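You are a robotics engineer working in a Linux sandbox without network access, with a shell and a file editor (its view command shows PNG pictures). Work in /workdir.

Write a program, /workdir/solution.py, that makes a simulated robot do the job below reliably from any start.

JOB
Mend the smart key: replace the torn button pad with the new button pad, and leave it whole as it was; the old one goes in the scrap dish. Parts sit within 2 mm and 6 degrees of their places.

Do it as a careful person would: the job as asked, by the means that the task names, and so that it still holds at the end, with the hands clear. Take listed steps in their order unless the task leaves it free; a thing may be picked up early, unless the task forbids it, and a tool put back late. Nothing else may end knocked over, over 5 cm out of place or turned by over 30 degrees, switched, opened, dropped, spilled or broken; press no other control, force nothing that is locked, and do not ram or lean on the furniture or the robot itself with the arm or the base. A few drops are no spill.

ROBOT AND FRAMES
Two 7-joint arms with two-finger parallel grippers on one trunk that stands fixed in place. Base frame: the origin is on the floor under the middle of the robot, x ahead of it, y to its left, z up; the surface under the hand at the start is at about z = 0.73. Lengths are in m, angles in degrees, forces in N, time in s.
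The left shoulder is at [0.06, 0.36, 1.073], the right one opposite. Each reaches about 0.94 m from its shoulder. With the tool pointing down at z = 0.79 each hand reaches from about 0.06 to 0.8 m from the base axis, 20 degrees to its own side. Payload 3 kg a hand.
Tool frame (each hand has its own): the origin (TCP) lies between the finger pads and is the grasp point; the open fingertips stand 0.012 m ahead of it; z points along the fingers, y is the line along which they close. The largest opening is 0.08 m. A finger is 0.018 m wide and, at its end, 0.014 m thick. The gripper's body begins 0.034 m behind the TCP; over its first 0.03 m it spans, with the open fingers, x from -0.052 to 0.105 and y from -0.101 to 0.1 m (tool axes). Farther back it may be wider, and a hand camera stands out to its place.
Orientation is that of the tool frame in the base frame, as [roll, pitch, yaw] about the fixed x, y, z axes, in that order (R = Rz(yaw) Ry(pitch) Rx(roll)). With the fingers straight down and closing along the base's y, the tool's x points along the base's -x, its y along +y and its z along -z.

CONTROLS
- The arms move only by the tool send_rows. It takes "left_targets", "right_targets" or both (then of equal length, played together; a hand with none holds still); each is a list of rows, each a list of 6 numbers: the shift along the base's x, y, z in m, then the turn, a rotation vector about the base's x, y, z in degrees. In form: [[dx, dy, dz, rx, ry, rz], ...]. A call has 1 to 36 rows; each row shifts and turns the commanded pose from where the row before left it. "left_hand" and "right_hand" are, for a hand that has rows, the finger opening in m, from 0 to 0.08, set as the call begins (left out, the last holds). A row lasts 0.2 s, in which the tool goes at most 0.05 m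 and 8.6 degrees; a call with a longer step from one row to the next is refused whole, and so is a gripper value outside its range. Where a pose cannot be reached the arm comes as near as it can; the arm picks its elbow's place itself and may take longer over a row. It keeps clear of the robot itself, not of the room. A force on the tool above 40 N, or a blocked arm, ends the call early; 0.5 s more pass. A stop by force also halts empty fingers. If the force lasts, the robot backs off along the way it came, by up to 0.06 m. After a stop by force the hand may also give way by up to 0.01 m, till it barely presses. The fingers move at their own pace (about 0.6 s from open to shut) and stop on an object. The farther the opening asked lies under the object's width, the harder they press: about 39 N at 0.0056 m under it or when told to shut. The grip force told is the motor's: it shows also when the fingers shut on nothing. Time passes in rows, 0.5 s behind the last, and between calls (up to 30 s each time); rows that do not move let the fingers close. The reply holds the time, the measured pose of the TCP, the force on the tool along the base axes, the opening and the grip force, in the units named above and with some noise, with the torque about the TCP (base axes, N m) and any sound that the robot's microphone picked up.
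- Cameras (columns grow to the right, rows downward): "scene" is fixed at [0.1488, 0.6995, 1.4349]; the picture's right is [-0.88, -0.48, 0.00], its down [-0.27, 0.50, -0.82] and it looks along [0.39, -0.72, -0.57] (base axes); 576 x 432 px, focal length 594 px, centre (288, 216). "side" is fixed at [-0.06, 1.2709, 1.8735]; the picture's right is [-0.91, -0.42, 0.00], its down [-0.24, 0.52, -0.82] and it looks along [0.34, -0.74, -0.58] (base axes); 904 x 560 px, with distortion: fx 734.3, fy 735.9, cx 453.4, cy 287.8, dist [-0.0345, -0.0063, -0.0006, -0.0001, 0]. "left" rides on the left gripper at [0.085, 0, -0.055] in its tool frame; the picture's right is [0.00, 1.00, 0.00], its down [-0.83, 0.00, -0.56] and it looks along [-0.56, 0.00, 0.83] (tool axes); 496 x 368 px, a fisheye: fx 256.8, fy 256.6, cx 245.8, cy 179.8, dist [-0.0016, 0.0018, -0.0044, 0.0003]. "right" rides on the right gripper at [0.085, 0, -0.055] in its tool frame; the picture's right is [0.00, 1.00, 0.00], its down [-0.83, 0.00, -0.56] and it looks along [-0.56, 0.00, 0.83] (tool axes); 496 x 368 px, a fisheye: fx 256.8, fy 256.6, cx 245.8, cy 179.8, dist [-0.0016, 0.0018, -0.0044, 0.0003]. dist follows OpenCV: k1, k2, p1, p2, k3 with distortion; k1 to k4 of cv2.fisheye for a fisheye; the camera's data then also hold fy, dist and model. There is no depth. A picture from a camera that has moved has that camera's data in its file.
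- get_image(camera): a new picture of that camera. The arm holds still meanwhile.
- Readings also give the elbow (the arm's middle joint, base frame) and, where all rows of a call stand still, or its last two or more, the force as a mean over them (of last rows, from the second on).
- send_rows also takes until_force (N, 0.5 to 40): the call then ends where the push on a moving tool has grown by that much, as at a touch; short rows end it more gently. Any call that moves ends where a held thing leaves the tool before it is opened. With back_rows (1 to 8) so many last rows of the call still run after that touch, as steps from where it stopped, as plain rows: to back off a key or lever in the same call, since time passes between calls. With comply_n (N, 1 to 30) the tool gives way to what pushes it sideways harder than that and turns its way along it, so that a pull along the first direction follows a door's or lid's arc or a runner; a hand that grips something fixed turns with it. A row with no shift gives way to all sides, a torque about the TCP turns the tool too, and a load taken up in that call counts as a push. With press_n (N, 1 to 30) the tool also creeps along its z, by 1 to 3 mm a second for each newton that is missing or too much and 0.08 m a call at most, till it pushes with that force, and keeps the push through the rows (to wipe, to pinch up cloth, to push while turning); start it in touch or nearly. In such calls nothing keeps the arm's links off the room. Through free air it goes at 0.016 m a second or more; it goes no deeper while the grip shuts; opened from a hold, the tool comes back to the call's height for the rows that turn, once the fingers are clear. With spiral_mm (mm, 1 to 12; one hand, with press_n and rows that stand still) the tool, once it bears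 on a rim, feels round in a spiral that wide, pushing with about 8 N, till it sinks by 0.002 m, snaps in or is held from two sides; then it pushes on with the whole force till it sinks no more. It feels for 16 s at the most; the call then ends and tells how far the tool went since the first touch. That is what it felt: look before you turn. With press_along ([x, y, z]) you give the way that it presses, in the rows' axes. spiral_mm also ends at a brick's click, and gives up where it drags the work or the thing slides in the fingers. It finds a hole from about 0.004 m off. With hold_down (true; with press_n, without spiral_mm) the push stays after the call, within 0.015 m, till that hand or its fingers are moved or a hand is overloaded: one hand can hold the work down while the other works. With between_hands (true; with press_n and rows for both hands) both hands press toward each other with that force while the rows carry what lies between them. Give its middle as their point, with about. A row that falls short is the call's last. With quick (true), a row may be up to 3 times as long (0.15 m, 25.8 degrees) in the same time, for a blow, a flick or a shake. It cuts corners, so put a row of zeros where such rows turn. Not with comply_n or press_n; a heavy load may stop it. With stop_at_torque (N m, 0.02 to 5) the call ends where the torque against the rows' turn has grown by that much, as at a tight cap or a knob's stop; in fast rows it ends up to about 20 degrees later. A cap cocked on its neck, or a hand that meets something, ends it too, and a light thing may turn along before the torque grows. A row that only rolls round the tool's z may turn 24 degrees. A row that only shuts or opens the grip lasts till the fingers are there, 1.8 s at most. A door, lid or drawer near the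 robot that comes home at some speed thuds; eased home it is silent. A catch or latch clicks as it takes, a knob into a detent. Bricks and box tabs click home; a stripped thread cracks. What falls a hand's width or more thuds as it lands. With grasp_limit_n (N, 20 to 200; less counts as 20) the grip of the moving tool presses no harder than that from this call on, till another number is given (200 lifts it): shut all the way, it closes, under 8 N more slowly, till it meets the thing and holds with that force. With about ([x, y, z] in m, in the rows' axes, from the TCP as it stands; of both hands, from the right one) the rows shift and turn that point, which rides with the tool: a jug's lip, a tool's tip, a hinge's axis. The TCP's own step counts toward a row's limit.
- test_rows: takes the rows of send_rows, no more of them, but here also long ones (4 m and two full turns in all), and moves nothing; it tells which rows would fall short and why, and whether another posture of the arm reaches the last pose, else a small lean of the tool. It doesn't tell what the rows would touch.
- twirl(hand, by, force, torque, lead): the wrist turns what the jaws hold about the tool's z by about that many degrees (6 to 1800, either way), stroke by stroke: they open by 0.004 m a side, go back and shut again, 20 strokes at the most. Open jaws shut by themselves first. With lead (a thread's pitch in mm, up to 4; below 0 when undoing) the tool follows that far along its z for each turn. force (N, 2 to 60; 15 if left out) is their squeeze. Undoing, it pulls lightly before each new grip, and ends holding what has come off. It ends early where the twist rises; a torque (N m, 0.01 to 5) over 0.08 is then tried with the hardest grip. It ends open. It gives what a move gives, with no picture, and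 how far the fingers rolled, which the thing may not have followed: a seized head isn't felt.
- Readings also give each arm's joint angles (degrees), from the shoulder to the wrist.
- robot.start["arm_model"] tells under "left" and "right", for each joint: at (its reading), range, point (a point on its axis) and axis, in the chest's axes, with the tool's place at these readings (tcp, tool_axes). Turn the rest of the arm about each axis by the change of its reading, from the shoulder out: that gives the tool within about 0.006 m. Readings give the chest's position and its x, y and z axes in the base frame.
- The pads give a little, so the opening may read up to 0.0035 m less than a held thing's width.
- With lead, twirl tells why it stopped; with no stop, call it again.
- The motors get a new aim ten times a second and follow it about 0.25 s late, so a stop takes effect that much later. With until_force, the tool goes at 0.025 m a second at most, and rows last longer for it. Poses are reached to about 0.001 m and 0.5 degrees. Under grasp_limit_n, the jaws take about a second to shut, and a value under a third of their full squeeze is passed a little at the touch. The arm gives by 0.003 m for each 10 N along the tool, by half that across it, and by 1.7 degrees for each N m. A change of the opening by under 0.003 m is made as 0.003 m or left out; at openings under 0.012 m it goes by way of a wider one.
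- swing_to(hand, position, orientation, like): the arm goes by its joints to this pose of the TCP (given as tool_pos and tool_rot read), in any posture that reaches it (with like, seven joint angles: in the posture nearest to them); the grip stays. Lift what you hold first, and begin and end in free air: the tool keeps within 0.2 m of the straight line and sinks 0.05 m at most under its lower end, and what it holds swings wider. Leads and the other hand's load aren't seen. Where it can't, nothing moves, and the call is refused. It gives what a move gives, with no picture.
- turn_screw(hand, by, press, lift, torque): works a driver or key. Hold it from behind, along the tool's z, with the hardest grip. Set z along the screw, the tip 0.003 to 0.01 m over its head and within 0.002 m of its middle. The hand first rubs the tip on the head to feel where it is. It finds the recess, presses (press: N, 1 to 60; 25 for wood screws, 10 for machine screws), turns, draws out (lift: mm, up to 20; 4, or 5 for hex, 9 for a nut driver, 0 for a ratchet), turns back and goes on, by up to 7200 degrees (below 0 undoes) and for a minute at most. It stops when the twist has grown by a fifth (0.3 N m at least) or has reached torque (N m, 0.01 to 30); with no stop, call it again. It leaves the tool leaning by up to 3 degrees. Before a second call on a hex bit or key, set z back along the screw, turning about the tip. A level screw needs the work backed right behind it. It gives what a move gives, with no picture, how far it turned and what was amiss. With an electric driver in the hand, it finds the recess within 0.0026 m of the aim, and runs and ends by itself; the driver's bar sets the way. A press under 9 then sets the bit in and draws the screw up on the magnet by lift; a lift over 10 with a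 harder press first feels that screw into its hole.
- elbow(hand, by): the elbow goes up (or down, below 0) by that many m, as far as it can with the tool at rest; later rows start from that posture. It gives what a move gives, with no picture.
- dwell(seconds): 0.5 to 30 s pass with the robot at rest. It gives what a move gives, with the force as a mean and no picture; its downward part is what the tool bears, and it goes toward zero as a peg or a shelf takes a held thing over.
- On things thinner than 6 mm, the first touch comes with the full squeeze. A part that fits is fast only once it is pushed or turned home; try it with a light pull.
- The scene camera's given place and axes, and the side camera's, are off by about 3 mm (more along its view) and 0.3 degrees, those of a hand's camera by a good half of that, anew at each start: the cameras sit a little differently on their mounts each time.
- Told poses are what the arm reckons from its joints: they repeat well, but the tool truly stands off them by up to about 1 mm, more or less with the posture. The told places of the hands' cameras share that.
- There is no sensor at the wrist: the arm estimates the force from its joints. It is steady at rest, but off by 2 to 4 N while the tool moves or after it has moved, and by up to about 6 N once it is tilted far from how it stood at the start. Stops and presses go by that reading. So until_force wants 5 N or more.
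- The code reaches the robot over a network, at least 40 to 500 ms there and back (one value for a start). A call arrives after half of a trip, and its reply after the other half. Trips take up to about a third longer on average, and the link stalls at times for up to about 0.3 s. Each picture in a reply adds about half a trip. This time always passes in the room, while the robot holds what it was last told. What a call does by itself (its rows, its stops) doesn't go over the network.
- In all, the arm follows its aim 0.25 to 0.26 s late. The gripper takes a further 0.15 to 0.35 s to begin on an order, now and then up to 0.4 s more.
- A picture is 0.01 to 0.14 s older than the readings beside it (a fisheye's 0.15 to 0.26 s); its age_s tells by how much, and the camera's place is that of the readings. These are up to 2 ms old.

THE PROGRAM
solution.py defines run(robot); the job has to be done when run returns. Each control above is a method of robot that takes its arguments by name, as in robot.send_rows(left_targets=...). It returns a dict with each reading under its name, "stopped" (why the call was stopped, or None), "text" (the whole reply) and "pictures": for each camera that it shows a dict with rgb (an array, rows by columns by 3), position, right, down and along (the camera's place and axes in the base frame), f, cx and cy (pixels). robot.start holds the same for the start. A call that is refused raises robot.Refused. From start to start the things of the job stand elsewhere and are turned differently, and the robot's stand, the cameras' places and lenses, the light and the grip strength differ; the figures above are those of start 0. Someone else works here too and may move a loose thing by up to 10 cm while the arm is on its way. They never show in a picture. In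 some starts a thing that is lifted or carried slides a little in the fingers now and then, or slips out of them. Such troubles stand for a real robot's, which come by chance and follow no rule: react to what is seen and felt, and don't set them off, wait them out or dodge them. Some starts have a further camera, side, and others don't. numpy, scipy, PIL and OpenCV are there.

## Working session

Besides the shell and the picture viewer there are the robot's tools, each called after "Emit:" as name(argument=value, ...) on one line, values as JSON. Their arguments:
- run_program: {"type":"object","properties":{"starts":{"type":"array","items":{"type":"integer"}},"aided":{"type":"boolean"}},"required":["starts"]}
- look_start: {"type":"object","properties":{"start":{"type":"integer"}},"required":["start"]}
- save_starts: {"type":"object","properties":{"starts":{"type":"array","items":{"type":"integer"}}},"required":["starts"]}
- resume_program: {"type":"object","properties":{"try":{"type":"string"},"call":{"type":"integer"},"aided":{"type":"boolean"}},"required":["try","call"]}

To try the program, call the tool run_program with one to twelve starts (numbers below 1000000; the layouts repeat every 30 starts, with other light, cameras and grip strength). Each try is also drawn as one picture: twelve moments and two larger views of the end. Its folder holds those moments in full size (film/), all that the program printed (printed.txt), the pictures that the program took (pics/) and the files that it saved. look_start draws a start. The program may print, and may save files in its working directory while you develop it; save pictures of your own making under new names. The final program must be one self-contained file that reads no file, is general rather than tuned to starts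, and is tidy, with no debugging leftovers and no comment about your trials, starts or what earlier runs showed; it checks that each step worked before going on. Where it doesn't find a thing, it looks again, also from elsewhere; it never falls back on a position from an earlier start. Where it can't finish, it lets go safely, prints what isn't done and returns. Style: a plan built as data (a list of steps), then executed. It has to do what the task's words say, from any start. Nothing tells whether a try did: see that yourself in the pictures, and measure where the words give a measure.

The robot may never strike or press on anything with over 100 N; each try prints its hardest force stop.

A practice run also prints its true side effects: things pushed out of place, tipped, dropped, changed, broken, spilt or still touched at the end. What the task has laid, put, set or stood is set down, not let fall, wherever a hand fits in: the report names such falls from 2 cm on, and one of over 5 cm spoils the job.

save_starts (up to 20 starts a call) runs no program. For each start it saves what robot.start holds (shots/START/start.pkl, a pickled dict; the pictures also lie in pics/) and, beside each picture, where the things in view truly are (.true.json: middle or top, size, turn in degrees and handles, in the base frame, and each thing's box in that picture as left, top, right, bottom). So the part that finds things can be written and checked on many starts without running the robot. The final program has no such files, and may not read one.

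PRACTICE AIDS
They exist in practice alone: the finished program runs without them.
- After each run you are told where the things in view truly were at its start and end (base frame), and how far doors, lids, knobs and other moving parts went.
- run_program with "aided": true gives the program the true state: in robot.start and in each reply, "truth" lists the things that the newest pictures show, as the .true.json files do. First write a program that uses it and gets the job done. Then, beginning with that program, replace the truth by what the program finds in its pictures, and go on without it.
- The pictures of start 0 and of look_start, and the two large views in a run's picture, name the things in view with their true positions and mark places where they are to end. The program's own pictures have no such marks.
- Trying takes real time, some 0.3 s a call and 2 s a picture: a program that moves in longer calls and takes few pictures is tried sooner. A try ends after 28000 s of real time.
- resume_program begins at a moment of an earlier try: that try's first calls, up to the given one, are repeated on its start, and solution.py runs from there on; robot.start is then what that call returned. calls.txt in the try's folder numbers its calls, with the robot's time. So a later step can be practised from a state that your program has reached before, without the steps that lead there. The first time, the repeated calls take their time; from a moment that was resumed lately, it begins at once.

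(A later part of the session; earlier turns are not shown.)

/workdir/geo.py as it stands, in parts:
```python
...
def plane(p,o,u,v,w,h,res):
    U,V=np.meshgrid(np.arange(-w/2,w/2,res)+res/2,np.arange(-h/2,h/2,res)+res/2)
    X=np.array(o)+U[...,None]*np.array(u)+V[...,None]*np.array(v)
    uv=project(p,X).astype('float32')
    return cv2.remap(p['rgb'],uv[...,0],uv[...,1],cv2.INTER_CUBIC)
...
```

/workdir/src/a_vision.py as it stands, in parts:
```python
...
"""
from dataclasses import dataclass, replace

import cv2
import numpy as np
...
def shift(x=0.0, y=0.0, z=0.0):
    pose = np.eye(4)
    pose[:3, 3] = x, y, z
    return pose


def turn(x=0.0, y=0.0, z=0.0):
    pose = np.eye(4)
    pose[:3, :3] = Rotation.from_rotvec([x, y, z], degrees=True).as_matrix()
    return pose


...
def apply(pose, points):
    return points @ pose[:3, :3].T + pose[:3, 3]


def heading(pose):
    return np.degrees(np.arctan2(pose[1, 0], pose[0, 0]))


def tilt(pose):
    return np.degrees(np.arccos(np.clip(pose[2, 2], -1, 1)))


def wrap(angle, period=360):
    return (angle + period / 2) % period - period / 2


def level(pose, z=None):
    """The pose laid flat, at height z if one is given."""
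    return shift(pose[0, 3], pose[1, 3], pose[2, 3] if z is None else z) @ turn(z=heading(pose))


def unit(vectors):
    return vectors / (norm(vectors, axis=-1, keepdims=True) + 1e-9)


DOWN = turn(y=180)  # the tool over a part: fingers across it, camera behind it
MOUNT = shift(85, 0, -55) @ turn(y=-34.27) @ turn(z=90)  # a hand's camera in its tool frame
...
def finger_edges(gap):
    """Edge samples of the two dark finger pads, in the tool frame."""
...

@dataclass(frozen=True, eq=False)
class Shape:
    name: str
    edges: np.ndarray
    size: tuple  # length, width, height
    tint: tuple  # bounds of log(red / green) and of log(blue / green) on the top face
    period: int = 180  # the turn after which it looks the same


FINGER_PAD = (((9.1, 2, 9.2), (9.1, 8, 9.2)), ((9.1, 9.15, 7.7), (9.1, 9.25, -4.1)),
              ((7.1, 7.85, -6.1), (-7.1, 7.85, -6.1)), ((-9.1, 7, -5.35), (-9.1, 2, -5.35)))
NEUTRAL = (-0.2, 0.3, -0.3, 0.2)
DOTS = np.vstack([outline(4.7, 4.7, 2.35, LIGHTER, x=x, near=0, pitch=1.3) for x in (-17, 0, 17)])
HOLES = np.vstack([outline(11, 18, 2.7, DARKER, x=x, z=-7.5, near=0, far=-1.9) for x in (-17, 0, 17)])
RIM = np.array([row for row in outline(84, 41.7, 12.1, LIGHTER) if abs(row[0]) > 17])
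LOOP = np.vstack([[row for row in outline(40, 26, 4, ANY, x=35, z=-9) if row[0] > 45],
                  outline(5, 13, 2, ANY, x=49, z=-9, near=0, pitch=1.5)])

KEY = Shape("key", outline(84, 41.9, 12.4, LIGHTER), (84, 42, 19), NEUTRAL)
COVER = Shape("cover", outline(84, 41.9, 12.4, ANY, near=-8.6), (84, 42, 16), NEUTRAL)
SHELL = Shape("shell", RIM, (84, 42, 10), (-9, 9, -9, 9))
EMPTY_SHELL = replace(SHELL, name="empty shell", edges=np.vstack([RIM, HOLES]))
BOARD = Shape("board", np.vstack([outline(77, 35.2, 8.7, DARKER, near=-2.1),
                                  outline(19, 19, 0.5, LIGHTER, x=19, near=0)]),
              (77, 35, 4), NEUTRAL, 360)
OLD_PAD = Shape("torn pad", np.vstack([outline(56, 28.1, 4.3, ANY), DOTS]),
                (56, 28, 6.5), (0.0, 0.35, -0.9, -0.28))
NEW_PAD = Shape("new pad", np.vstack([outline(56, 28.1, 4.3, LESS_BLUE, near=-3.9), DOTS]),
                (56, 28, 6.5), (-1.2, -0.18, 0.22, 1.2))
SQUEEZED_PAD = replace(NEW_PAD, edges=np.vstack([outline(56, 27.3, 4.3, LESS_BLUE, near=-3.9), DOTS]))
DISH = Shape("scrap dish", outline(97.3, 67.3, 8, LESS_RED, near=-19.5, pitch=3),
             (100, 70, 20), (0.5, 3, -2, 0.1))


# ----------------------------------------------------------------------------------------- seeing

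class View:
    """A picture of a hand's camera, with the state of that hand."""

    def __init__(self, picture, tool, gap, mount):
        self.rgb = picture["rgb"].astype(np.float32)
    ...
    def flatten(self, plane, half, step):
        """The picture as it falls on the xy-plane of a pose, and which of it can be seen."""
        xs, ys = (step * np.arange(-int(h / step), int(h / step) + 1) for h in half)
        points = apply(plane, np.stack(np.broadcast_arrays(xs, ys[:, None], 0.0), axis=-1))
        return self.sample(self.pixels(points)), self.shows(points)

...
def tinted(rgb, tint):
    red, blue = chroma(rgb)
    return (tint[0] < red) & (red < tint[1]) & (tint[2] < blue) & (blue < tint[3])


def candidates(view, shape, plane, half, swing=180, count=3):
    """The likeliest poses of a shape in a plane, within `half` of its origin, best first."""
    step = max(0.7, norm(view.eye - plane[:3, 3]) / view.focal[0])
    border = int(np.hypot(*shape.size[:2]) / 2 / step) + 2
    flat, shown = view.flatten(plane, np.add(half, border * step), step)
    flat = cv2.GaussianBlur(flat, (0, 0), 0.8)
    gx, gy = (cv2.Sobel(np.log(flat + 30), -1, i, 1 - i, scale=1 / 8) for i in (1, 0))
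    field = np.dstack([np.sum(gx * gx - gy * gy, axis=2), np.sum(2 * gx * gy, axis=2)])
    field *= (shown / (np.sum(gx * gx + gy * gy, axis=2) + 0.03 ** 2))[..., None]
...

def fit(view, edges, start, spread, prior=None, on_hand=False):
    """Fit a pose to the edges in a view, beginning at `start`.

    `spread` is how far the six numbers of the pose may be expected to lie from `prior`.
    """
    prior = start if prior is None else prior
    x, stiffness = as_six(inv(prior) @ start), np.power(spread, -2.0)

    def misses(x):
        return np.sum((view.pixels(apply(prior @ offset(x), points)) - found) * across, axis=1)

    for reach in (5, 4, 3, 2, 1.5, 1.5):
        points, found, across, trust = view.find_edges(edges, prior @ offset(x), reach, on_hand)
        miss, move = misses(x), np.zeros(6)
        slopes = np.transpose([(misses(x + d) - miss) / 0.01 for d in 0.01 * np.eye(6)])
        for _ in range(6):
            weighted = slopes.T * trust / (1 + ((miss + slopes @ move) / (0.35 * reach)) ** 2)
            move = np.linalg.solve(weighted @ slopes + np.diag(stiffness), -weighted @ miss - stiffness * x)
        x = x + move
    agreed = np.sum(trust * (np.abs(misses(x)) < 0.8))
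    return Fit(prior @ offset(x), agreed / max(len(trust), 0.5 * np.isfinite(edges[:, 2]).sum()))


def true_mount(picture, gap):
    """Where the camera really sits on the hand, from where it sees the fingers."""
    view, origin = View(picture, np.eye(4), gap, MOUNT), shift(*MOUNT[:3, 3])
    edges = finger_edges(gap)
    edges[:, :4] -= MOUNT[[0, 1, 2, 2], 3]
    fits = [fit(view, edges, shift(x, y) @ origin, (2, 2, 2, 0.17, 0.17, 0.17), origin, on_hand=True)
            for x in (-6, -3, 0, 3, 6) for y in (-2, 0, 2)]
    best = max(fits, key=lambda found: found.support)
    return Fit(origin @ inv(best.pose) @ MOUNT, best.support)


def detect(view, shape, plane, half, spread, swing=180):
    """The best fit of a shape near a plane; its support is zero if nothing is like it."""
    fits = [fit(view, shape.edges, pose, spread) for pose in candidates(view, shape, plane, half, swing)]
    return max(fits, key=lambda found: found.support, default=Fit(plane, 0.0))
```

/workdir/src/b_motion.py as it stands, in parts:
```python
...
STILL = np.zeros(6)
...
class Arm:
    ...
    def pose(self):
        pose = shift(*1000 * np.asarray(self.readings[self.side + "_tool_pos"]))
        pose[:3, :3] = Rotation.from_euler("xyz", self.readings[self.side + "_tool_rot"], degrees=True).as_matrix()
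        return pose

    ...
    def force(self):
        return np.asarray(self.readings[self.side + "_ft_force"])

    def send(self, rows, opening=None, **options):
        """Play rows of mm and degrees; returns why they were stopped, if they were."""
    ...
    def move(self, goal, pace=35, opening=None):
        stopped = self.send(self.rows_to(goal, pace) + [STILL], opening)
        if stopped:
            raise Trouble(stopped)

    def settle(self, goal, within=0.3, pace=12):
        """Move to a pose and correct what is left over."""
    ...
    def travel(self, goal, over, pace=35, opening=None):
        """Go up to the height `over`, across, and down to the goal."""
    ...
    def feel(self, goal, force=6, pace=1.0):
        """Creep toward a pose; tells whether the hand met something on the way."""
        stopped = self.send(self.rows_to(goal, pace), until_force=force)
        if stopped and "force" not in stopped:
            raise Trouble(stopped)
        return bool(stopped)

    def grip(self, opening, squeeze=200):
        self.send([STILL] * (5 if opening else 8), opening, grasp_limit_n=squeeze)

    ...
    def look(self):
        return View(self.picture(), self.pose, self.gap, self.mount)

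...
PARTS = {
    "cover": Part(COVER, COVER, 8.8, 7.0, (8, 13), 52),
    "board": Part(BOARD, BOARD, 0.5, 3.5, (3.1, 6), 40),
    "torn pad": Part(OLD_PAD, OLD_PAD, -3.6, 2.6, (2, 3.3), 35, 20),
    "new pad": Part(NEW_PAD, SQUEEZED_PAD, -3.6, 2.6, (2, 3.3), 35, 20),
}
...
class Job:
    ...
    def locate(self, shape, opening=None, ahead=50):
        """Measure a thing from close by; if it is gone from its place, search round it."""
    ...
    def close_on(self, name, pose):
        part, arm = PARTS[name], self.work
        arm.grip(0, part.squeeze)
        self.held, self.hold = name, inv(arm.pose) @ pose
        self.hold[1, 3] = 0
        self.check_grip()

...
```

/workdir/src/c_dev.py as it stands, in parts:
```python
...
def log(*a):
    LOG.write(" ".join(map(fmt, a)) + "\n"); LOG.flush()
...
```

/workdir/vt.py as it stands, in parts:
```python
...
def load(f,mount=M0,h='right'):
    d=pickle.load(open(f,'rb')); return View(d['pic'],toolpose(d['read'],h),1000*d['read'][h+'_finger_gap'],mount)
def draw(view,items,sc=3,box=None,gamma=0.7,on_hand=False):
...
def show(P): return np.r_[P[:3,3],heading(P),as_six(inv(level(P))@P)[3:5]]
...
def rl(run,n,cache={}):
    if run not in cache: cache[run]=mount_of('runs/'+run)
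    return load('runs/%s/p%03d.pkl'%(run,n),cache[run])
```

View /tmp/a.png

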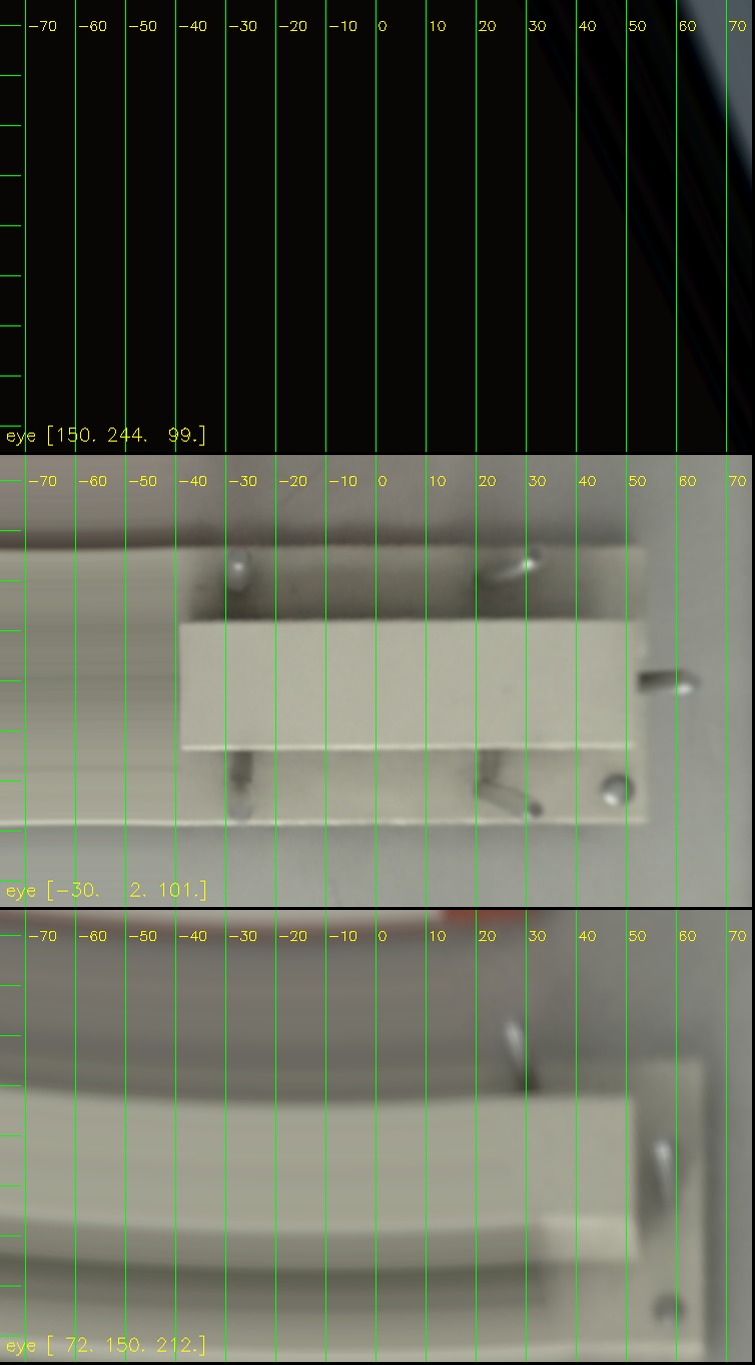

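View /tmp/b.png

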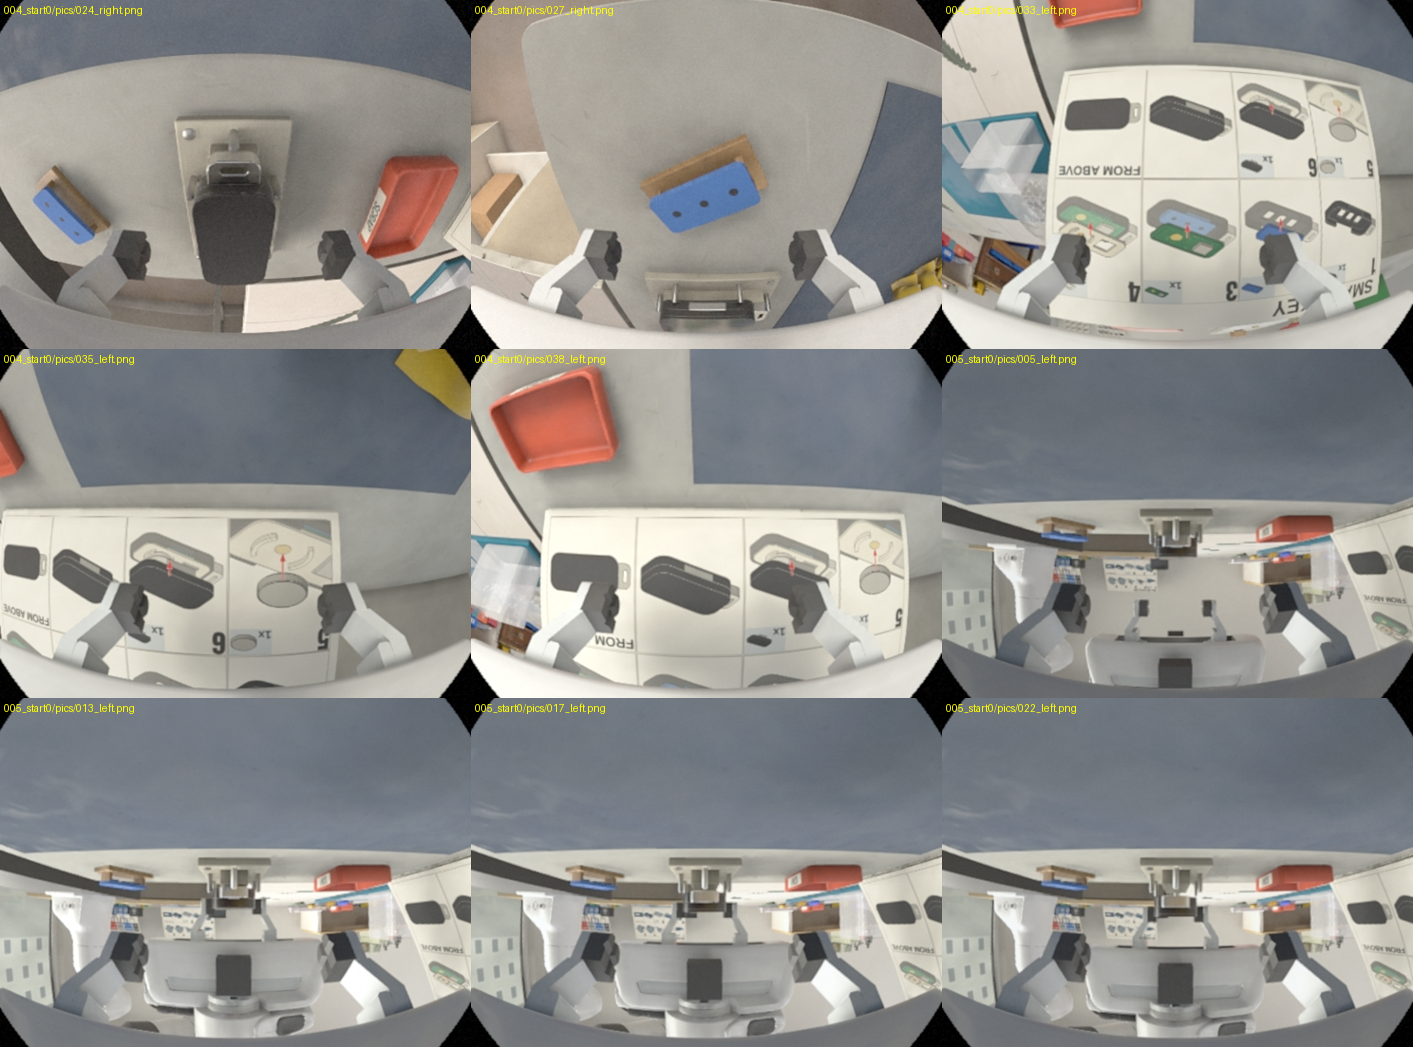

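```bash
cd /workdir && cat > src/x_pull.py <<'E'

def pull_exp(self, PUSH=15, HIGH=4, TILT=25, AHEAD=0):
    work, aide = self.work, self.aide
    key = level(self.locate(KEY))
    self.shell = key @ shift(z=-PARTS["cover"].seat)
    grasp = key @ shift(AHEAD, 0, HIGH) @ turn(y=-TILT) @ DOWN
    pinch = key @ shift(58.5, 0, -6) @ turn(y=35) @ turn(z=180) @ DOWN
    approach = shift(z=20) @ pinch @ shift(z=-50)
    work.travel(shift(z=35) @ grasp, self.clear, opening=PARTS["cover"].opening)
    work.settle(grasp, within=0.4)
    aide.travel(shift(z=60) @ key @ shift(40) @ inv(key) @ approach, 0, opening=36)
    aide.move(approach)
    aide.settle(pinch @ shift(z=-12), within=0.6)
    aide.feel(pinch, force=8, pace=2)
    aide.settle(pinch, within=0.4)
    aide.grip(0)
    f0 = aide.force.copy()
    way = -key[:3, 0] + (0, 0, -0.4)
    for _ in range(8):
        aide.send([np.r_[way, 0, 0, 0], STILL, STILL])
        push = (aide.force - f0) @ key[:3, 0]
        log("X push", push, aide.force - f0, apply(inv(key), aide.pose[:3, 3]))
        if push > PUSH: break
    work.heard = ""
    self.close_on("cover", key)
    start, w0 = work.pose[2, 3], work.force.copy()
    log("X grip", work.gap, work.readings["right_grip_force"], work.heard)
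    for k in range(16):
        work.send([(0, 0, 1, 0, 0, 0), STILL, STILL])
        log("X pull", k + 1, work.pose[2, 3] - start, work.force - w0, aide.force - f0, apply(inv(key), aide.pose[:3, 3]), work.heard)
        if work.heard: break
    work.send([(0, 0, 3, 0, 0, 0)] * 3 + [STILL])
    log("X end", work.pose[2, 3] - start, work.force - w0, work.heard)
    work.look()
PLAN = PLAN[:2] + [("exp", pull_exp)]
E
cat src/a_vision.py src/b_motion.py src/c_dev.py src/x_pull.py > solution.py
```

```text
(no output)
```

Emit:
run_program(starts=[5,9,4], aided=true)

```text
start 5: the program ran to its end; ended at 59 s after 48 calls; force stops 0; side effects: sk shell is still touched; sk cover is still touched; picture: runs/019_start5/film.png
truly, at the start (base frame, m): new button pad middle [0.402, 0.003, 0.747], turned -86.0 degrees; smart key cover middle [0.465, 0.04, 0.763], turned -90.0 degrees; scrap top [0.587, 0.038, 0.734], turned -175.0 degrees; smart key leaflet middle [0.809, 0.155, 0.863], turned -90.0 degrees; polishing cloth middle [0.507, 0.403, 0.755], its own corners [[0.464, 0.378, 0.748], [0.518, 0.305, 0.733], [0.56, 0.402, 0.733], [0.444, 0.516, 0.733]], 22% lying open; open plastic bag middle [0.8, -0.145, 0.789]; small plastic bag middle [0.808, -0.252, 0.744]; scrap dish middle [0.587, 0.038, 0.74], turned -175.0 degrees; smart key shell middle [0.465, 0.047, 0.757], turned -90.0 degrees; small plastic bag middle [0.813, -0.335, 0.744]; pad rest middle [0.402, 0.003, 0.738], turned -86.0 degrees
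truly, at the end (base frame, m): new button pad middle [0.402, 0.003, 0.747], turned -86.0 degrees; cell carrier middle [0.466, 0.039, 0.763], turned -90.0 degrees; large coin cell middle [0.466, 0.025, 0.765], turned -90.0 degrees; smart key cover middle [0.465, 0.039, 0.775], turned -90.0 degrees; scrap top [0.587, 0.038, 0.734], turned -175.0 degrees; smart key shell middle [0.466, 0.046, 0.757], turned -90.0 degrees; pad rest middle [0.402, 0.003, 0.738], turned -86.0 degrees; scrap dish middle [0.587, 0.038, 0.74], turned -175.0 degrees; polishing cloth middle [0.507, 0.403, 0.755], its own corners [[0.464, 0.378, 0.748], [0.518, 0.305, 0.733], [0.56, 0.402, 0.733], [0.444, 0.516, 0.733]], 22% lying open; smart key leaflet middle [0.809, 0.155, 0.863], turned -90.0 degrees; open plastic bag middle [0.8, -0.145, 0.789]
done

start 9: the program ran to its end; ended at 68 s after 52 calls; force stops 0; side effects: sk shell is still touched; sk cover is still touched; picture: runs/019_start9/film.png
truly, at the start (base frame, m): new button pad middle [0.396, -0.091, 0.747], turned -107.0 degrees; smart key cover middle [0.515, -0.11, 0.763], turned -90.0 degrees; scrap top [0.614, -0.13, 0.734], turned -95.0 degrees; smart key leaflet middle [0.846, 0.028, 0.863], turned -95.0 degrees; open plastic bag middle [0.85, -0.295, 0.789]; scrap dish middle [0.614, -0.13, 0.74], turned -95.0 degrees; polishing cloth middle [0.557, 0.253, 0.755], its own corners [[0.514, 0.228, 0.748], [0.568, 0.155, 0.733], [0.61, 0.251, 0.733], [0.494, 0.366, 0.733]], 22% lying open; smart key shell middle [0.515, -0.103, 0.757], turned -90.0 degrees; small plastic bag middle [0.858, -0.402, 0.744]; small plastic bag middle [0.863, -0.485, 0.744]; pad rest middle [0.396, -0.091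, 0.738], turned -107.0 degrees
truly, at the end (base frame, m): new button pad middle [0.396, -0.091, 0.747], turned -107.0 degrees; cell carrier middle [0.515, -0.111, 0.763], turned -91.0 degrees; large coin cell middle [0.514, -0.124, 0.766], turned -91.0 degrees; smart key cover middle [0.514, -0.111, 0.781], turned -91.0 degrees; scrap top [0.614, -0.13, 0.734], turned -95.0 degrees; smart key shell middle [0.515, -0.104, 0.758], turned -91.0 degrees; scrap dish middle [0.614, -0.13, 0.74], turned -95.0 degrees; pad rest middle [0.396, -0.091, 0.738], turned -107.0 degrees; polishing cloth middle [0.557, 0.253, 0.755], its own corners [[0.514, 0.228, 0.748], [0.568, 0.155, 0.733], [0.61, 0.251, 0.733], [0.494, 0.366, 0.733]], 22% lying open; smart key leaflet middle [0.846, 0.028, 0.863], turned -95.0 degrees; open plastic bag middle [0.85, -0.295, 0.789]
done

start 4: the program ran to its end; ended at 62 s after 46 calls; force stops 0; side effects: sk shell is still touched; sk cover is still touched; picture: runs/019_start4/film.png
truly, at the start (base frame, m): new button pad middle [0.326, -0.04, 0.747], turned -112.0 degrees; smart key cover middle [0.465, -0.01, 0.763], turned -90.0 degrees; scrap top [0.577, -0.024, 0.734], turned 45.0 degrees; smart key leaflet middle [0.792, 0.126, 0.863], turned -91.0 degrees; polishing cloth middle [0.507, 0.353, 0.755], its own corners [[0.464, 0.328, 0.748], [0.518, 0.255, 0.733], [0.56, 0.351, 0.733], [0.444, 0.466, 0.733]], 22% lying open; open plastic bag middle [0.8, -0.195, 0.789]; small plastic bag middle [0.808, -0.302, 0.744]; small plastic bag middle [0.813, -0.385, 0.744]; scrap dish middle [0.577, -0.024, 0.74], turned 45.0 degrees; smart key shell middle [0.465, -0.003, 0.757], turned -90.0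 degrees
truly, at the end (base frame, m): new button pad middle [0.326, -0.04, 0.747], turned -112.0 degrees; cell carrier middle [0.465, -0.011, 0.763], turned -90.0 degrees; large coin cell middle [0.465, -0.025, 0.765], turned -90.0 degrees; smart key cover middle [0.465, -0.011, 0.774], turned -90.0 degrees; scrap top [0.577, -0.024, 0.734], turned 45.0 degrees; smart key shell middle [0.465, -0.004, 0.757], turned -90.0 degrees; scrap dish middle [0.577, -0.024, 0.74], turned 45.0 degrees; pad rest middle [0.326, -0.04, 0.738], turned -112.0 degrees; polishing cloth middle [0.507, 0.353, 0.755], its own corners [[0.464, 0.328, 0.748], [0.518, 0.255, 0.733], [0.56, 0.351, 0.733], [0.444, 0.466, 0.733]], 22% lying open; smart key leaflet middle [0.792, 0.126, 0.863], turned -91.0 degrees; open plastic bag middle [0.8, -0.195, 0.789]
done
```

```bash
cd /workdir && for s in 5 9 4; do echo START $s; sed -n '/== exp/,$p' runs/019_start$s/log.txt | grep -v '^      #' | cut -c1-170; done
```

```text
START 5
== exp
   #15 pic right t17
close key [465.1, 40.3, 770.6, 89.9, -0.1, -0.1]@0.93
X push 0.60 [-0.1, 0.6, -0.2] [57.26, -0.39, -6.34]
X push 2.80 [-0.7, 2.8, -0.1] [57.26, -0.59, -6.34]
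X push 5.20 [-0.3, 5.2, 2.2] [57.26, -0.49, -6.34]
X push 7.20 [-1.2, 7.2, 2.9] [57.26, -0.49, -6.34]
X push 9.30 [-1.7, 9.3, 3.1] [57.16, -0.69, -6.34]
X push 11.49 [-3.0, 11.5, 6.1] [57.16, -0.89, -6.34]
X push 13.39 [-2.1, 13.4, 6.1] [57.16, -0.89, -6.34]
X push 13.79 [-2.7, 13.8, 8.8] [57.06, -0.89, -6.34]
X grip 41.40 23.70 
X pull 1 0.00 [0.3, -0.7, 0.2] [-3.0, 13.7, 8.9] [57.06, -0.89, -6.44] 
X pull 2 0.10 [0.3, -1.3, -3.2] [-2.8, 13.6, 8.8] [56.96, -0.99, -6.44] 
X pull 3 3.40 [-2.6, 0.3, -0.4] [-2.6, 13.3, 8.4] [56.86, -0.99, -6.44] pop
X end 12.00 [-2.8, -0.8, 1.4] pop
   #48 pic right t59 cell carrier[466, 39, 763, -90, 0] large coin cell[466, 25, 765, -90, 0] cover[465, 39, 775, -90, 0]
START 9
== exp
   #15 pic right t20
close key [514.5, -109.4, 770.4, 89.7, 0.3, -0.4]@0.92
X push 0.80 [-0.9, 0.8, 0.1] [57.53, 0.4, -5.88]
X push 2.69 [-2.0, 2.7, 2.2] [57.53, 0.1, -5.98]
X push 5.09 [-1.8, 5.1, 2.4] [57.53, -0.1, -5.98]
X push 7.48 [-3.4, 7.5, 5.3] [57.53, -0.1, -5.98]
X push 9.58 [-4.0, 9.6, 5.5] [57.53, -0.7, -6.18]
X push 11.58 [-3.6, 11.6, 5.6] [57.53, -0.7, -6.18]
X push 13.97 [-5.2, 14.0, 7.3] [57.44, -1.2, -6.18]
X push 16.07 [-5.6, 16.1, 7.2] [57.24, -1.2, -6.08]
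X grip 41.60 27.30 
X pull 1 0.00 [0.3, 0.1, -2.1] [-5.7, 15.8, 7.8] [57.14, -1.2, -6.08] 
X pull 2 0.00 [0.6, 0.0, -4.5] [-5.2, 15.5, 7.5] [57.14, -1.2, -6.08] 
X pull 3 0.10 [0.7, 0.4, -7.5] [-5.2, 16.0, 7.4] [57.14, -1.2, -6.08] 
X pull 4 0.10 [1.4, 0.9, -9.9] [-5.6, 15.9, 7.6] [57.14, -1.1, -6.08] 
X pull 5 0.20 [2.0, 1.2, -12.5] [-6.2, 16.1, 7.7] [57.14, -1.0, -6.08] 
X pull 6 0.50 [2.9, 1.6, -15.2] [-6.5, 16.4, 8.4] [57.14, -1.0, -5.98] 
X pull 7 1.20 [3.2, 3.9, -17.0] [-5.4, 14.4, 9.1] [57.14, -1.0, -5.08] 
X pull 8 1.70 [3.9, 2.3, -18.5] [-5.7, 14.8, 10.0] [57.14, -1.0, -4.68] 
X pull 9 2.30 [3.9, 2.1, -19.2] [-5.8, 15.1, 10.4] [57.24, -1.1, -4.58] 
X pull 10 9.60 [-1.9, -2.2, -2.6] [-2.9, 12.7, 6.2] [57.03, -0.9, -6.38] pop
X end 18.20 [-4.2, -2.8, -4.3] pop
   #52 pic right t68 cell carrier[515, -111, 763, -91, 1] large coin cell[514, -124, 766, -91, 1] cover[514, -111, 781, -91, 1]
START 4
== exp
   #19 pic right t22
close key [464.7, -10.7, 770.1, 90.1, -0.0, -0.1]@0.92
X push 0.10 [0.1, 0.1, 0.4] [57.81, 0.25, -6.23]
X push 2.10 [-1.1, 2.1, 3.4] [57.81, 0.05, -6.23]
X push 4.60 [-0.7, 4.6, 3.3] [57.81, -0.05, -6.23]
X push 6.60 [-1.6, 6.6, 3.6] [57.81, -0.05, -6.23]
X push 8.60 [-2.8, 8.6, 6.7] [57.81, -0.25, -6.23]
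X push 11.00 [-1.8, 11.0, 6.4] [57.71, -0.25, -6.23]
X push 13.40 [-3.7, 13.4, 9.8] [57.71, -0.25, -6.23]
X push 15.21 [-4.3, 15.2, 10.1] [57.61, -0.35, -6.13]
X grip 41.50 42.10 
X pull 1 0.00 [0.1, -0.4, -3.4] [-4.2, 14.9, 10.0] [57.61, -0.55, -6.13] 
X pull 2 2.50 [-0.9, 0.5, -0.8] [-3.3, 14.9, 9.4] [57.61, -0.65, -6.13] pop
X end 11.30 [0.2, 0.4, 0.9] pop
   #46 pic right t62 cell carrier[465, -11, 763, -90, 0] large coin cell[465, -25, 765, -90, 0] cover[465, -11, 774, -90, 0]
```

```bash
cd /workdir && sed -n '/^inside torn/,$p' runs/018_start7/log.txt | cut -c1-200; echo; sed -n '/^hold new pad/,$p' runs/018_start10/log.txt | cut -c1-200; for s in 3 6 8 10; do grep -E '^(hold|insert|press|bite|scrapped|inside (new|board))' runs/018_start$s/log.txt | cut -c1-140 | grep -vE '^(bite|press|hold)'; done; python3 mont.py /tmp/a.png runs/018_start7/p080.pkl runs/018_start10/p117.pkl -c 2 -s 1.4 -g 0.8
```

```text
inside torn pad [614.7, 40.0, 758.3, 90.2, 0.0, 0.2]@1.00 [-0.4, 0.0, 0.8, -0.2, 0.0, 0.2]
      #73 r n3 [614.9, 40.0, 796.2] F [-2.80 1.80 -0.10] g 35.2/0  
      #74 r n2 [615.1, 40.1, 780.3] F [-2.00 0.00 0.40] g 35.2/0  
      #75 r n2 [614.8, 40.0, 773.2] F [-2.90 -1.50 -0.20] g 35.2/0  
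      #76 r n6 [614.9, 40.0, 767.3] F [-2.60 0.50 0.40] g 35.2/0  
bite torn pad 3.54 [0.17, 0.02]
      #77 r n8 [614.9, 40.1, 767.5] F [-2.60 0.50 0.50] g 26.3/20  
      #78 r n5 [614.5, 40.2, 783.5] F [-3.30 0.20 -0.90] g 26.3/21  
      #79 r n12 [716.7, 26.1, 784.4] F [-3.40 0.60 1.00] g 10.4/0 stopped in row 10 (right hand): the held thing left the tool; the commanded pose is now the measured one 
   #80 pic right t136 torn pad[697, 26, 750, -140, 40]
   #81 pic scene t136

hold new pad firm [-0.08, 0.05, 0.11, -0.01, -0.06, -0.18] 0.98 loose [-0.24, -0.02, 0.27, -0.02, 0.03, -0.37] 0.98
      #110 r n3 [465.3, -58.4, 771.2] F [0.40 0.70 -0.50] g 26.2/20  
      #111 r n2 [465.9, -58.6, 771.8] F [0.60 1.20 -2.10] g 26.2/20  
      #112 r n6 [466.1, -59.1, 767.9] F [0.30 -0.40 -1.00] g 26.2/20 TOUCH 
insert new pad (0, 0) [-0.04, -0.21] [-0.46, -0.34, -0.09, 0.39, -0.1, -0.12]
      #113 r n5 [466.1, -59.1, 767.9] F [0.20 -0.40 -1.00] g 35.2/0  
      #114 r n4 [465.9, -58.2, 795.2] F [-1.70 0.30 -1.60] g 35.2/0  
      #115 r n2 [465.9, -58.1, 797.1] F [-1.00 -0.80 -1.50] g 35.2/0  
      #116 r n3 [465.9, -10.1, 797.1] F [-0.90 -0.50 -0.30] g 35.2/0  
   #117 pic right t173 new pad[466, -60, 755, -90, 0]
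inspect shell [467.0, -58.3, 761.2, 92.6, 0.1, -0.0]@0.60
inside new pad [466.1, -59.5, 758.8, 89.5, 0.1, -0.3]@0.99 [-1.1, 1.0, 1.2, -3.1, 0.1, -0.3]
   #118 pic right t173
   #119 pic scene t173
inside board [464.6, 89.8, 762.3, 90.7, -0.0, 0.2]@1.00 [0.2, -0.2, 0.3, -0.1, -0.0, 0.2]
scrapped [592.0, 127.2, 740.4, -37.7, -0.3, 0.1]@0.99
insert new pad (0, 0) [-0.43, 0.59] [-0.03, -0.32, 0.47, -0.16, -0.04, 0.16]
inside new pad [464.4, 90.3, 758.4, 91.2, -0.0, 0.2]@0.99 [-0.5, 0.1, 0.5, 0.5, -0.0, 0.2]
insert board (0, 0) [0.14, 0.26] [0.29, -0.12, 0.26, -0.14, -0.25, 0.1]
inside board [464.4, 91.1, 762.4, 90.8, -0.2, 0.2]@0.98 [-0.2, -0.2, 0.3, -0.1, -0.2, 0.2]
insert cover (0, 0) [-0.51, -0.31] [-0.51, -0.41, 1.03, -0.05, 0.02, 0.02]
inside board [565.4, -59.7, 762.7, 89.1, -0.1, -0.1]@1.00 [-0.1, -0.2, -0.3, -0.1, -0.1, -0.1]
scrapped [660.5, -68.3, 740.9, -27.8, -0.1, 0.3]@0.99
insert new pad (0, 0) [0.41, -0.52] [0.29, -0.14, 0.0, -0.13, 0.06, -0.21]
inside new pad [564.8, -59.8, 759.1, 90.1, 0.1, 0.3]@0.99 [-0.1, 0.1, 0.2, -0.1, 0.1, 0.3]
insert board (0, 0) [0.43, 0.08] [-0.21, 0.0, -0.45, -0.03, -0.12, 0.22]
inside board [565.0, -59.9, 762.7, 90.4, -0.1, -0.0]@1.00 [0.1, 0.3, -0.1, -0.2, -0.1, -0.0]
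insert cover (0, 0) [-0.06, 0.24] [-0.16, 0.34, 1.03, -0.07, -0.07, 0.03]
inside board [515.5, 89.7, 762.3, 89.9, -0.3, -0.3]@0.99 [-0.1, -0.2, -0.2, -0.1, -0.3, -0.3]
scrapped [608.5, 94.3, 740.3, 17.9, 0.0, 0.1]@0.99
insert new pad (0, 0) [-0.21, -0.49] [0.19, 0.01, -0.18, 0.06, -0.2, 0.06]
inside new pad [515.7, 89.5, 758.6, 89.5, 0.0, 0.0]@0.98 [-0.4, 0.1, 0.2, -0.0, 0.0, 0.0]
insert board (0, 0) [-0.27, -0.72] [0.25, -0.13, -0.21, -0.2, -0.15, -0.1]
inside board [515.4, 90.0, 762.6, 89.4, -0.2, -0.3]@0.99 [-0.1, -0.3, -0.1, -0.1, -0.2, -0.3]
insert cover (0, 0) [0.93, -0.38] [-0.17, -0.69, 0.84, -0.13, -0.2, -0.25]
inside board [465.2, -59.9, 762.5, 90.3, -0.0, 0.1]@1.00 [-0.2, -0.3, 0.1, -0.1, -0.0, 0.1]
scrapped [553.2, -85.6, 740.3, 8.7, 0.1, -0.2]@0.98
insert new pad (0, 0) [-0.04, -0.21] [-0.46, -0.34, -0.09, 0.39, -0.1, -0.12]
inside new pad [466.1, -59.5, 758.8, 89.5, 0.1, -0.3]@0.99 [-1.1, 1.0, 1.2, -3.1, 0.1, -0.3]
```

View /tmp/a.png

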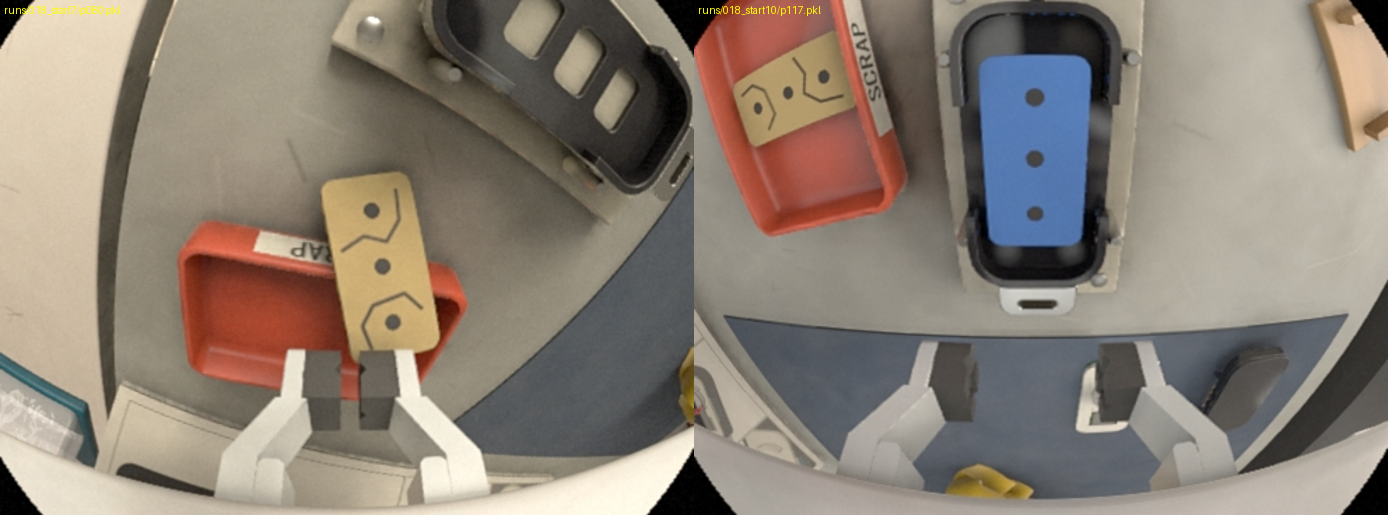

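```bash
cd /workdir && cp src/b_motion.py old_b_motion_v1.py && python3 - <<'E'
p='src/a_vision.py'; s=open(p).read()
a=s.index('def candidates('); 
new='''@dataclass
class Fit:
    pose: np.ndarray
    support: float  # the share of the edges in sight that the picture bears out


def best_of(fits, count=None):
    """The best supported fit, or so many of the best."""
    ranked = sorted(fits, key=lambda found: -found.support)
    return ranked[:count] if count else (ranked + [Fit(np.eye(4), 0.0)])[0]


def candidates(view, shape, plane, half, swing=180, count=3):
    """Rough fits of a shape in a plane, within `half` of its origin and `swing` of its heading."""
    step = max(0.7, norm(view.eye - plane[:3, 3]) / view.focal[0])
    border = int(np.hypot(*shape.size[:2]) / 2 / step) + 2
    flat, shown = view.flatten(plane, np.add(half, border * step), step)
    flat = cv2.GaussianBlur(flat, (0, 0), 0.8)
    gx, gy = (cv2.Sobel(np.log(flat + 30), -1, i, 1 - i, scale=1 / 8) for i in (1, 0))
    field = np.dstack([np.sum(gx * gx - gy * gy, axis=2), np.sum(2 * gx * gy, axis=2)])
    field *= (shown / (np.sum(gx * gx + gy * gy, axis=2) + 0.03 ** 2))[..., None]
    colour = np.where(shown, tinted(flat, shape.tint), 0.5).astype(np.float32)
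    edges = shape.edges[np.abs(shape.edges[:, 2]) < 5]
    swing = min(swing, shape.period / 2)
    yaws = np.linspace(-swing, swing, 1 + 2 * int(swing * border / 130 + 0.99))
    scores = []
    for yaw in yaws:
        spin = turn(z=yaw)[:2, :2]
        cells = np.round(edges[:, :2] @ spin.T / step).astype(int) + border
        tx, ty = spin @ edges[:, 4:6].T
        stamp = np.zeros((2 * border + 1, 2 * border + 1, 2), np.float32)
        np.add.at(stamp, (cells[:, 1], cells[:, 0]), np.c_[ty * ty - tx * tx, -2 * tx * ty] / len(edges))
        face = cv2.fillConvexPoly(np.zeros(stamp.shape[:2], np.float32), cv2.convexHull(cells), 1)
        share = cv2.matchTemplate(colour, face / face.sum(), cv2.TM_CCORR)
        scores.append(cv2.matchTemplate(field, stamp, cv2.TM_CCORR) * np.clip(3 * share - 1.2, 0, 1))
    scores, fits = np.array(scores), []
    while len(fits) < count and scores.max() > 0.08:
        k, row, col = np.unravel_index(scores.argmax(), scores.shape)
        x, y = step * (col - scores.shape[2] // 2), step * (row - scores.shape[1] // 2)
        fits.append(Fit(plane @ shift(x, y) @ turn(z=yaws[k]), scores.max()))
        scores[np.abs(wrap(yaws - yaws[k], shape.period)) < 20,
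               max(row - 4, 0):row + 5, max(col - 4, 0):col + 5] = 0
    return fits


'''
f0=s.index('def fit('); f1=s.index('def true_mount(')
tail='''def true_mount(picture, gap):
    """Where the camera really sits on the hand, from where it sees the fingers."""
    view, origin = View(picture, np.eye(4), gap, MOUNT), shift(*MOUNT[:3, 3])
    edges = finger_edges(gap)
    edges[:, :4] -= MOUNT[[0, 1, 2, 2], 3]
    best = best_of(fit(view, edges, shift(*start) @ origin, (2, 2, 2, 0.17, 0.17, 0.17), origin, True)
                   for start in product((-4, -2, 0, 2, 4), (-2, 0, 2), (-3, 0, 3)))
    return Fit(origin @ inv(best.pose) @ MOUNT, best.support)


def detect(view, shape, plane, half, spread, swing=180):
    """The best fit of a shape near a plane; its support is zero if nothing is like it."""
    return best_of(fit(view, shape.edges, rough.pose, spread)
                   for rough in candidates(view, shape, plane, half, swing))


def detect_leaning(view, shape, near):
    """The best fit of a shape at any slant, about the line of sight through a pose."""
    sight, slants = unit(near[:3, 3] - view.eye), (-45, -30, -15, 0, 15, 30, 45)
    planes = [shift(*depth * sight) @ level(near) @ turn(x=roll, y=pitch)
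              for depth, roll, pitch in product((-12, 0, 12), slants, slants) if np.hypot(roll, pitch) < 50]
    rough = [found for plane in planes for found in candidates(view, shape, plane, (14, 14), 22, 1)]
    return best_of(fit(view, shape.edges, found.pose, (5, 5, 6, 8, 8, 5)) for found in best_of(rough, 12))
'''
s=s[:a]+new+s[f0:f1]+tail
s=s.replace("from dataclasses import dataclass, replace\n","from dataclasses import dataclass, replace\nfrom itertools import chain, product\n")
s=s.replace('''    period: int = 180  # the turn after which it looks the same
''','''    period: int = 180  # the turn after which it looks the same

    @property
    def corners(self):
        length, width, height = self.size
        return np.array([*product((-length / 2, length / 2), (-width / 2, width / 2), (0, -height))])
''')
open(p,'w').write(s)
E
cat > t14.py <<'E'
from vt import *
v=rl('018_start7',80)
t=time.time()
fs=[f for z in (737,749,761) for f in candidates(v,OLD_PAD,shift(716,26,z),(110,110))]
print(time.time()-t)
for f in best_of(fs,4): print(show(f.pose),f.support)
for f in best_of(fs,2):
    t=time.time(); g=detect_leaning(v,OLD_PAD,f.pose); print(show(g.pose),tilt(g.pose),g.support,time.time()-t)
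v=rl('017_start2',92); g=detect_leaning(v,OLD_PAD,shift(717,-31,741)@turn(z=-15)); print(show(g.pose),tilt(g.pose),g.support)
v=rl('018_start10',117); f=fit(v,SHELL.edges,shift(465.3,-59.2,762)@turn(z=90),(0.8,0.8,0.4,0.2,0.2,1)); print(show(f.pose),f.support)
d=pickle.load(open('runs/017_start1/p002.pkl','rb')); t=time.time(); r=true_mount(d['pic'],1000*d['read']['left_finger_gap']); print(r.pose[:3,3]-MOUNT[:3,3],r.support,time.time()-t)
cv2.imwrite('/tmp/a.png',draw(v,[(SHELL.edges,f.pose)],sc=4)[...,::-1])
E
python3 t14.py
```

```text
1.8042511940002441
[695.7   26.   749.    36.56   0.     0.  ] 0.47823346
[689.4   21.1  761.    36.56   0.     0.  ] 0.4704178
[698.5   29.5  737.    42.19   0.     0.  ] 0.46753788
[709.7   38.6  749.    42.19   0.     0.  ] 0.447763
[694.68  25.94 752.02  40.13 -14.9  -36.09] 39.03098493214406 0.9892543 5.085597038269043
[694.72  25.97 751.96  40.14 -14.79 -35.99] 38.89777036942477 0.98925334 4.82860803604126
[716.77 -30.58 746.14 -15.31   0.26  16.67] 16.674697985089697 0.98320764
[465.69 -59.17 762.06  89.96  -0.01   0.  ] 0.8998373
[ 0.71  1.45 -5.07] 0.9866564 0.271817684173584
```

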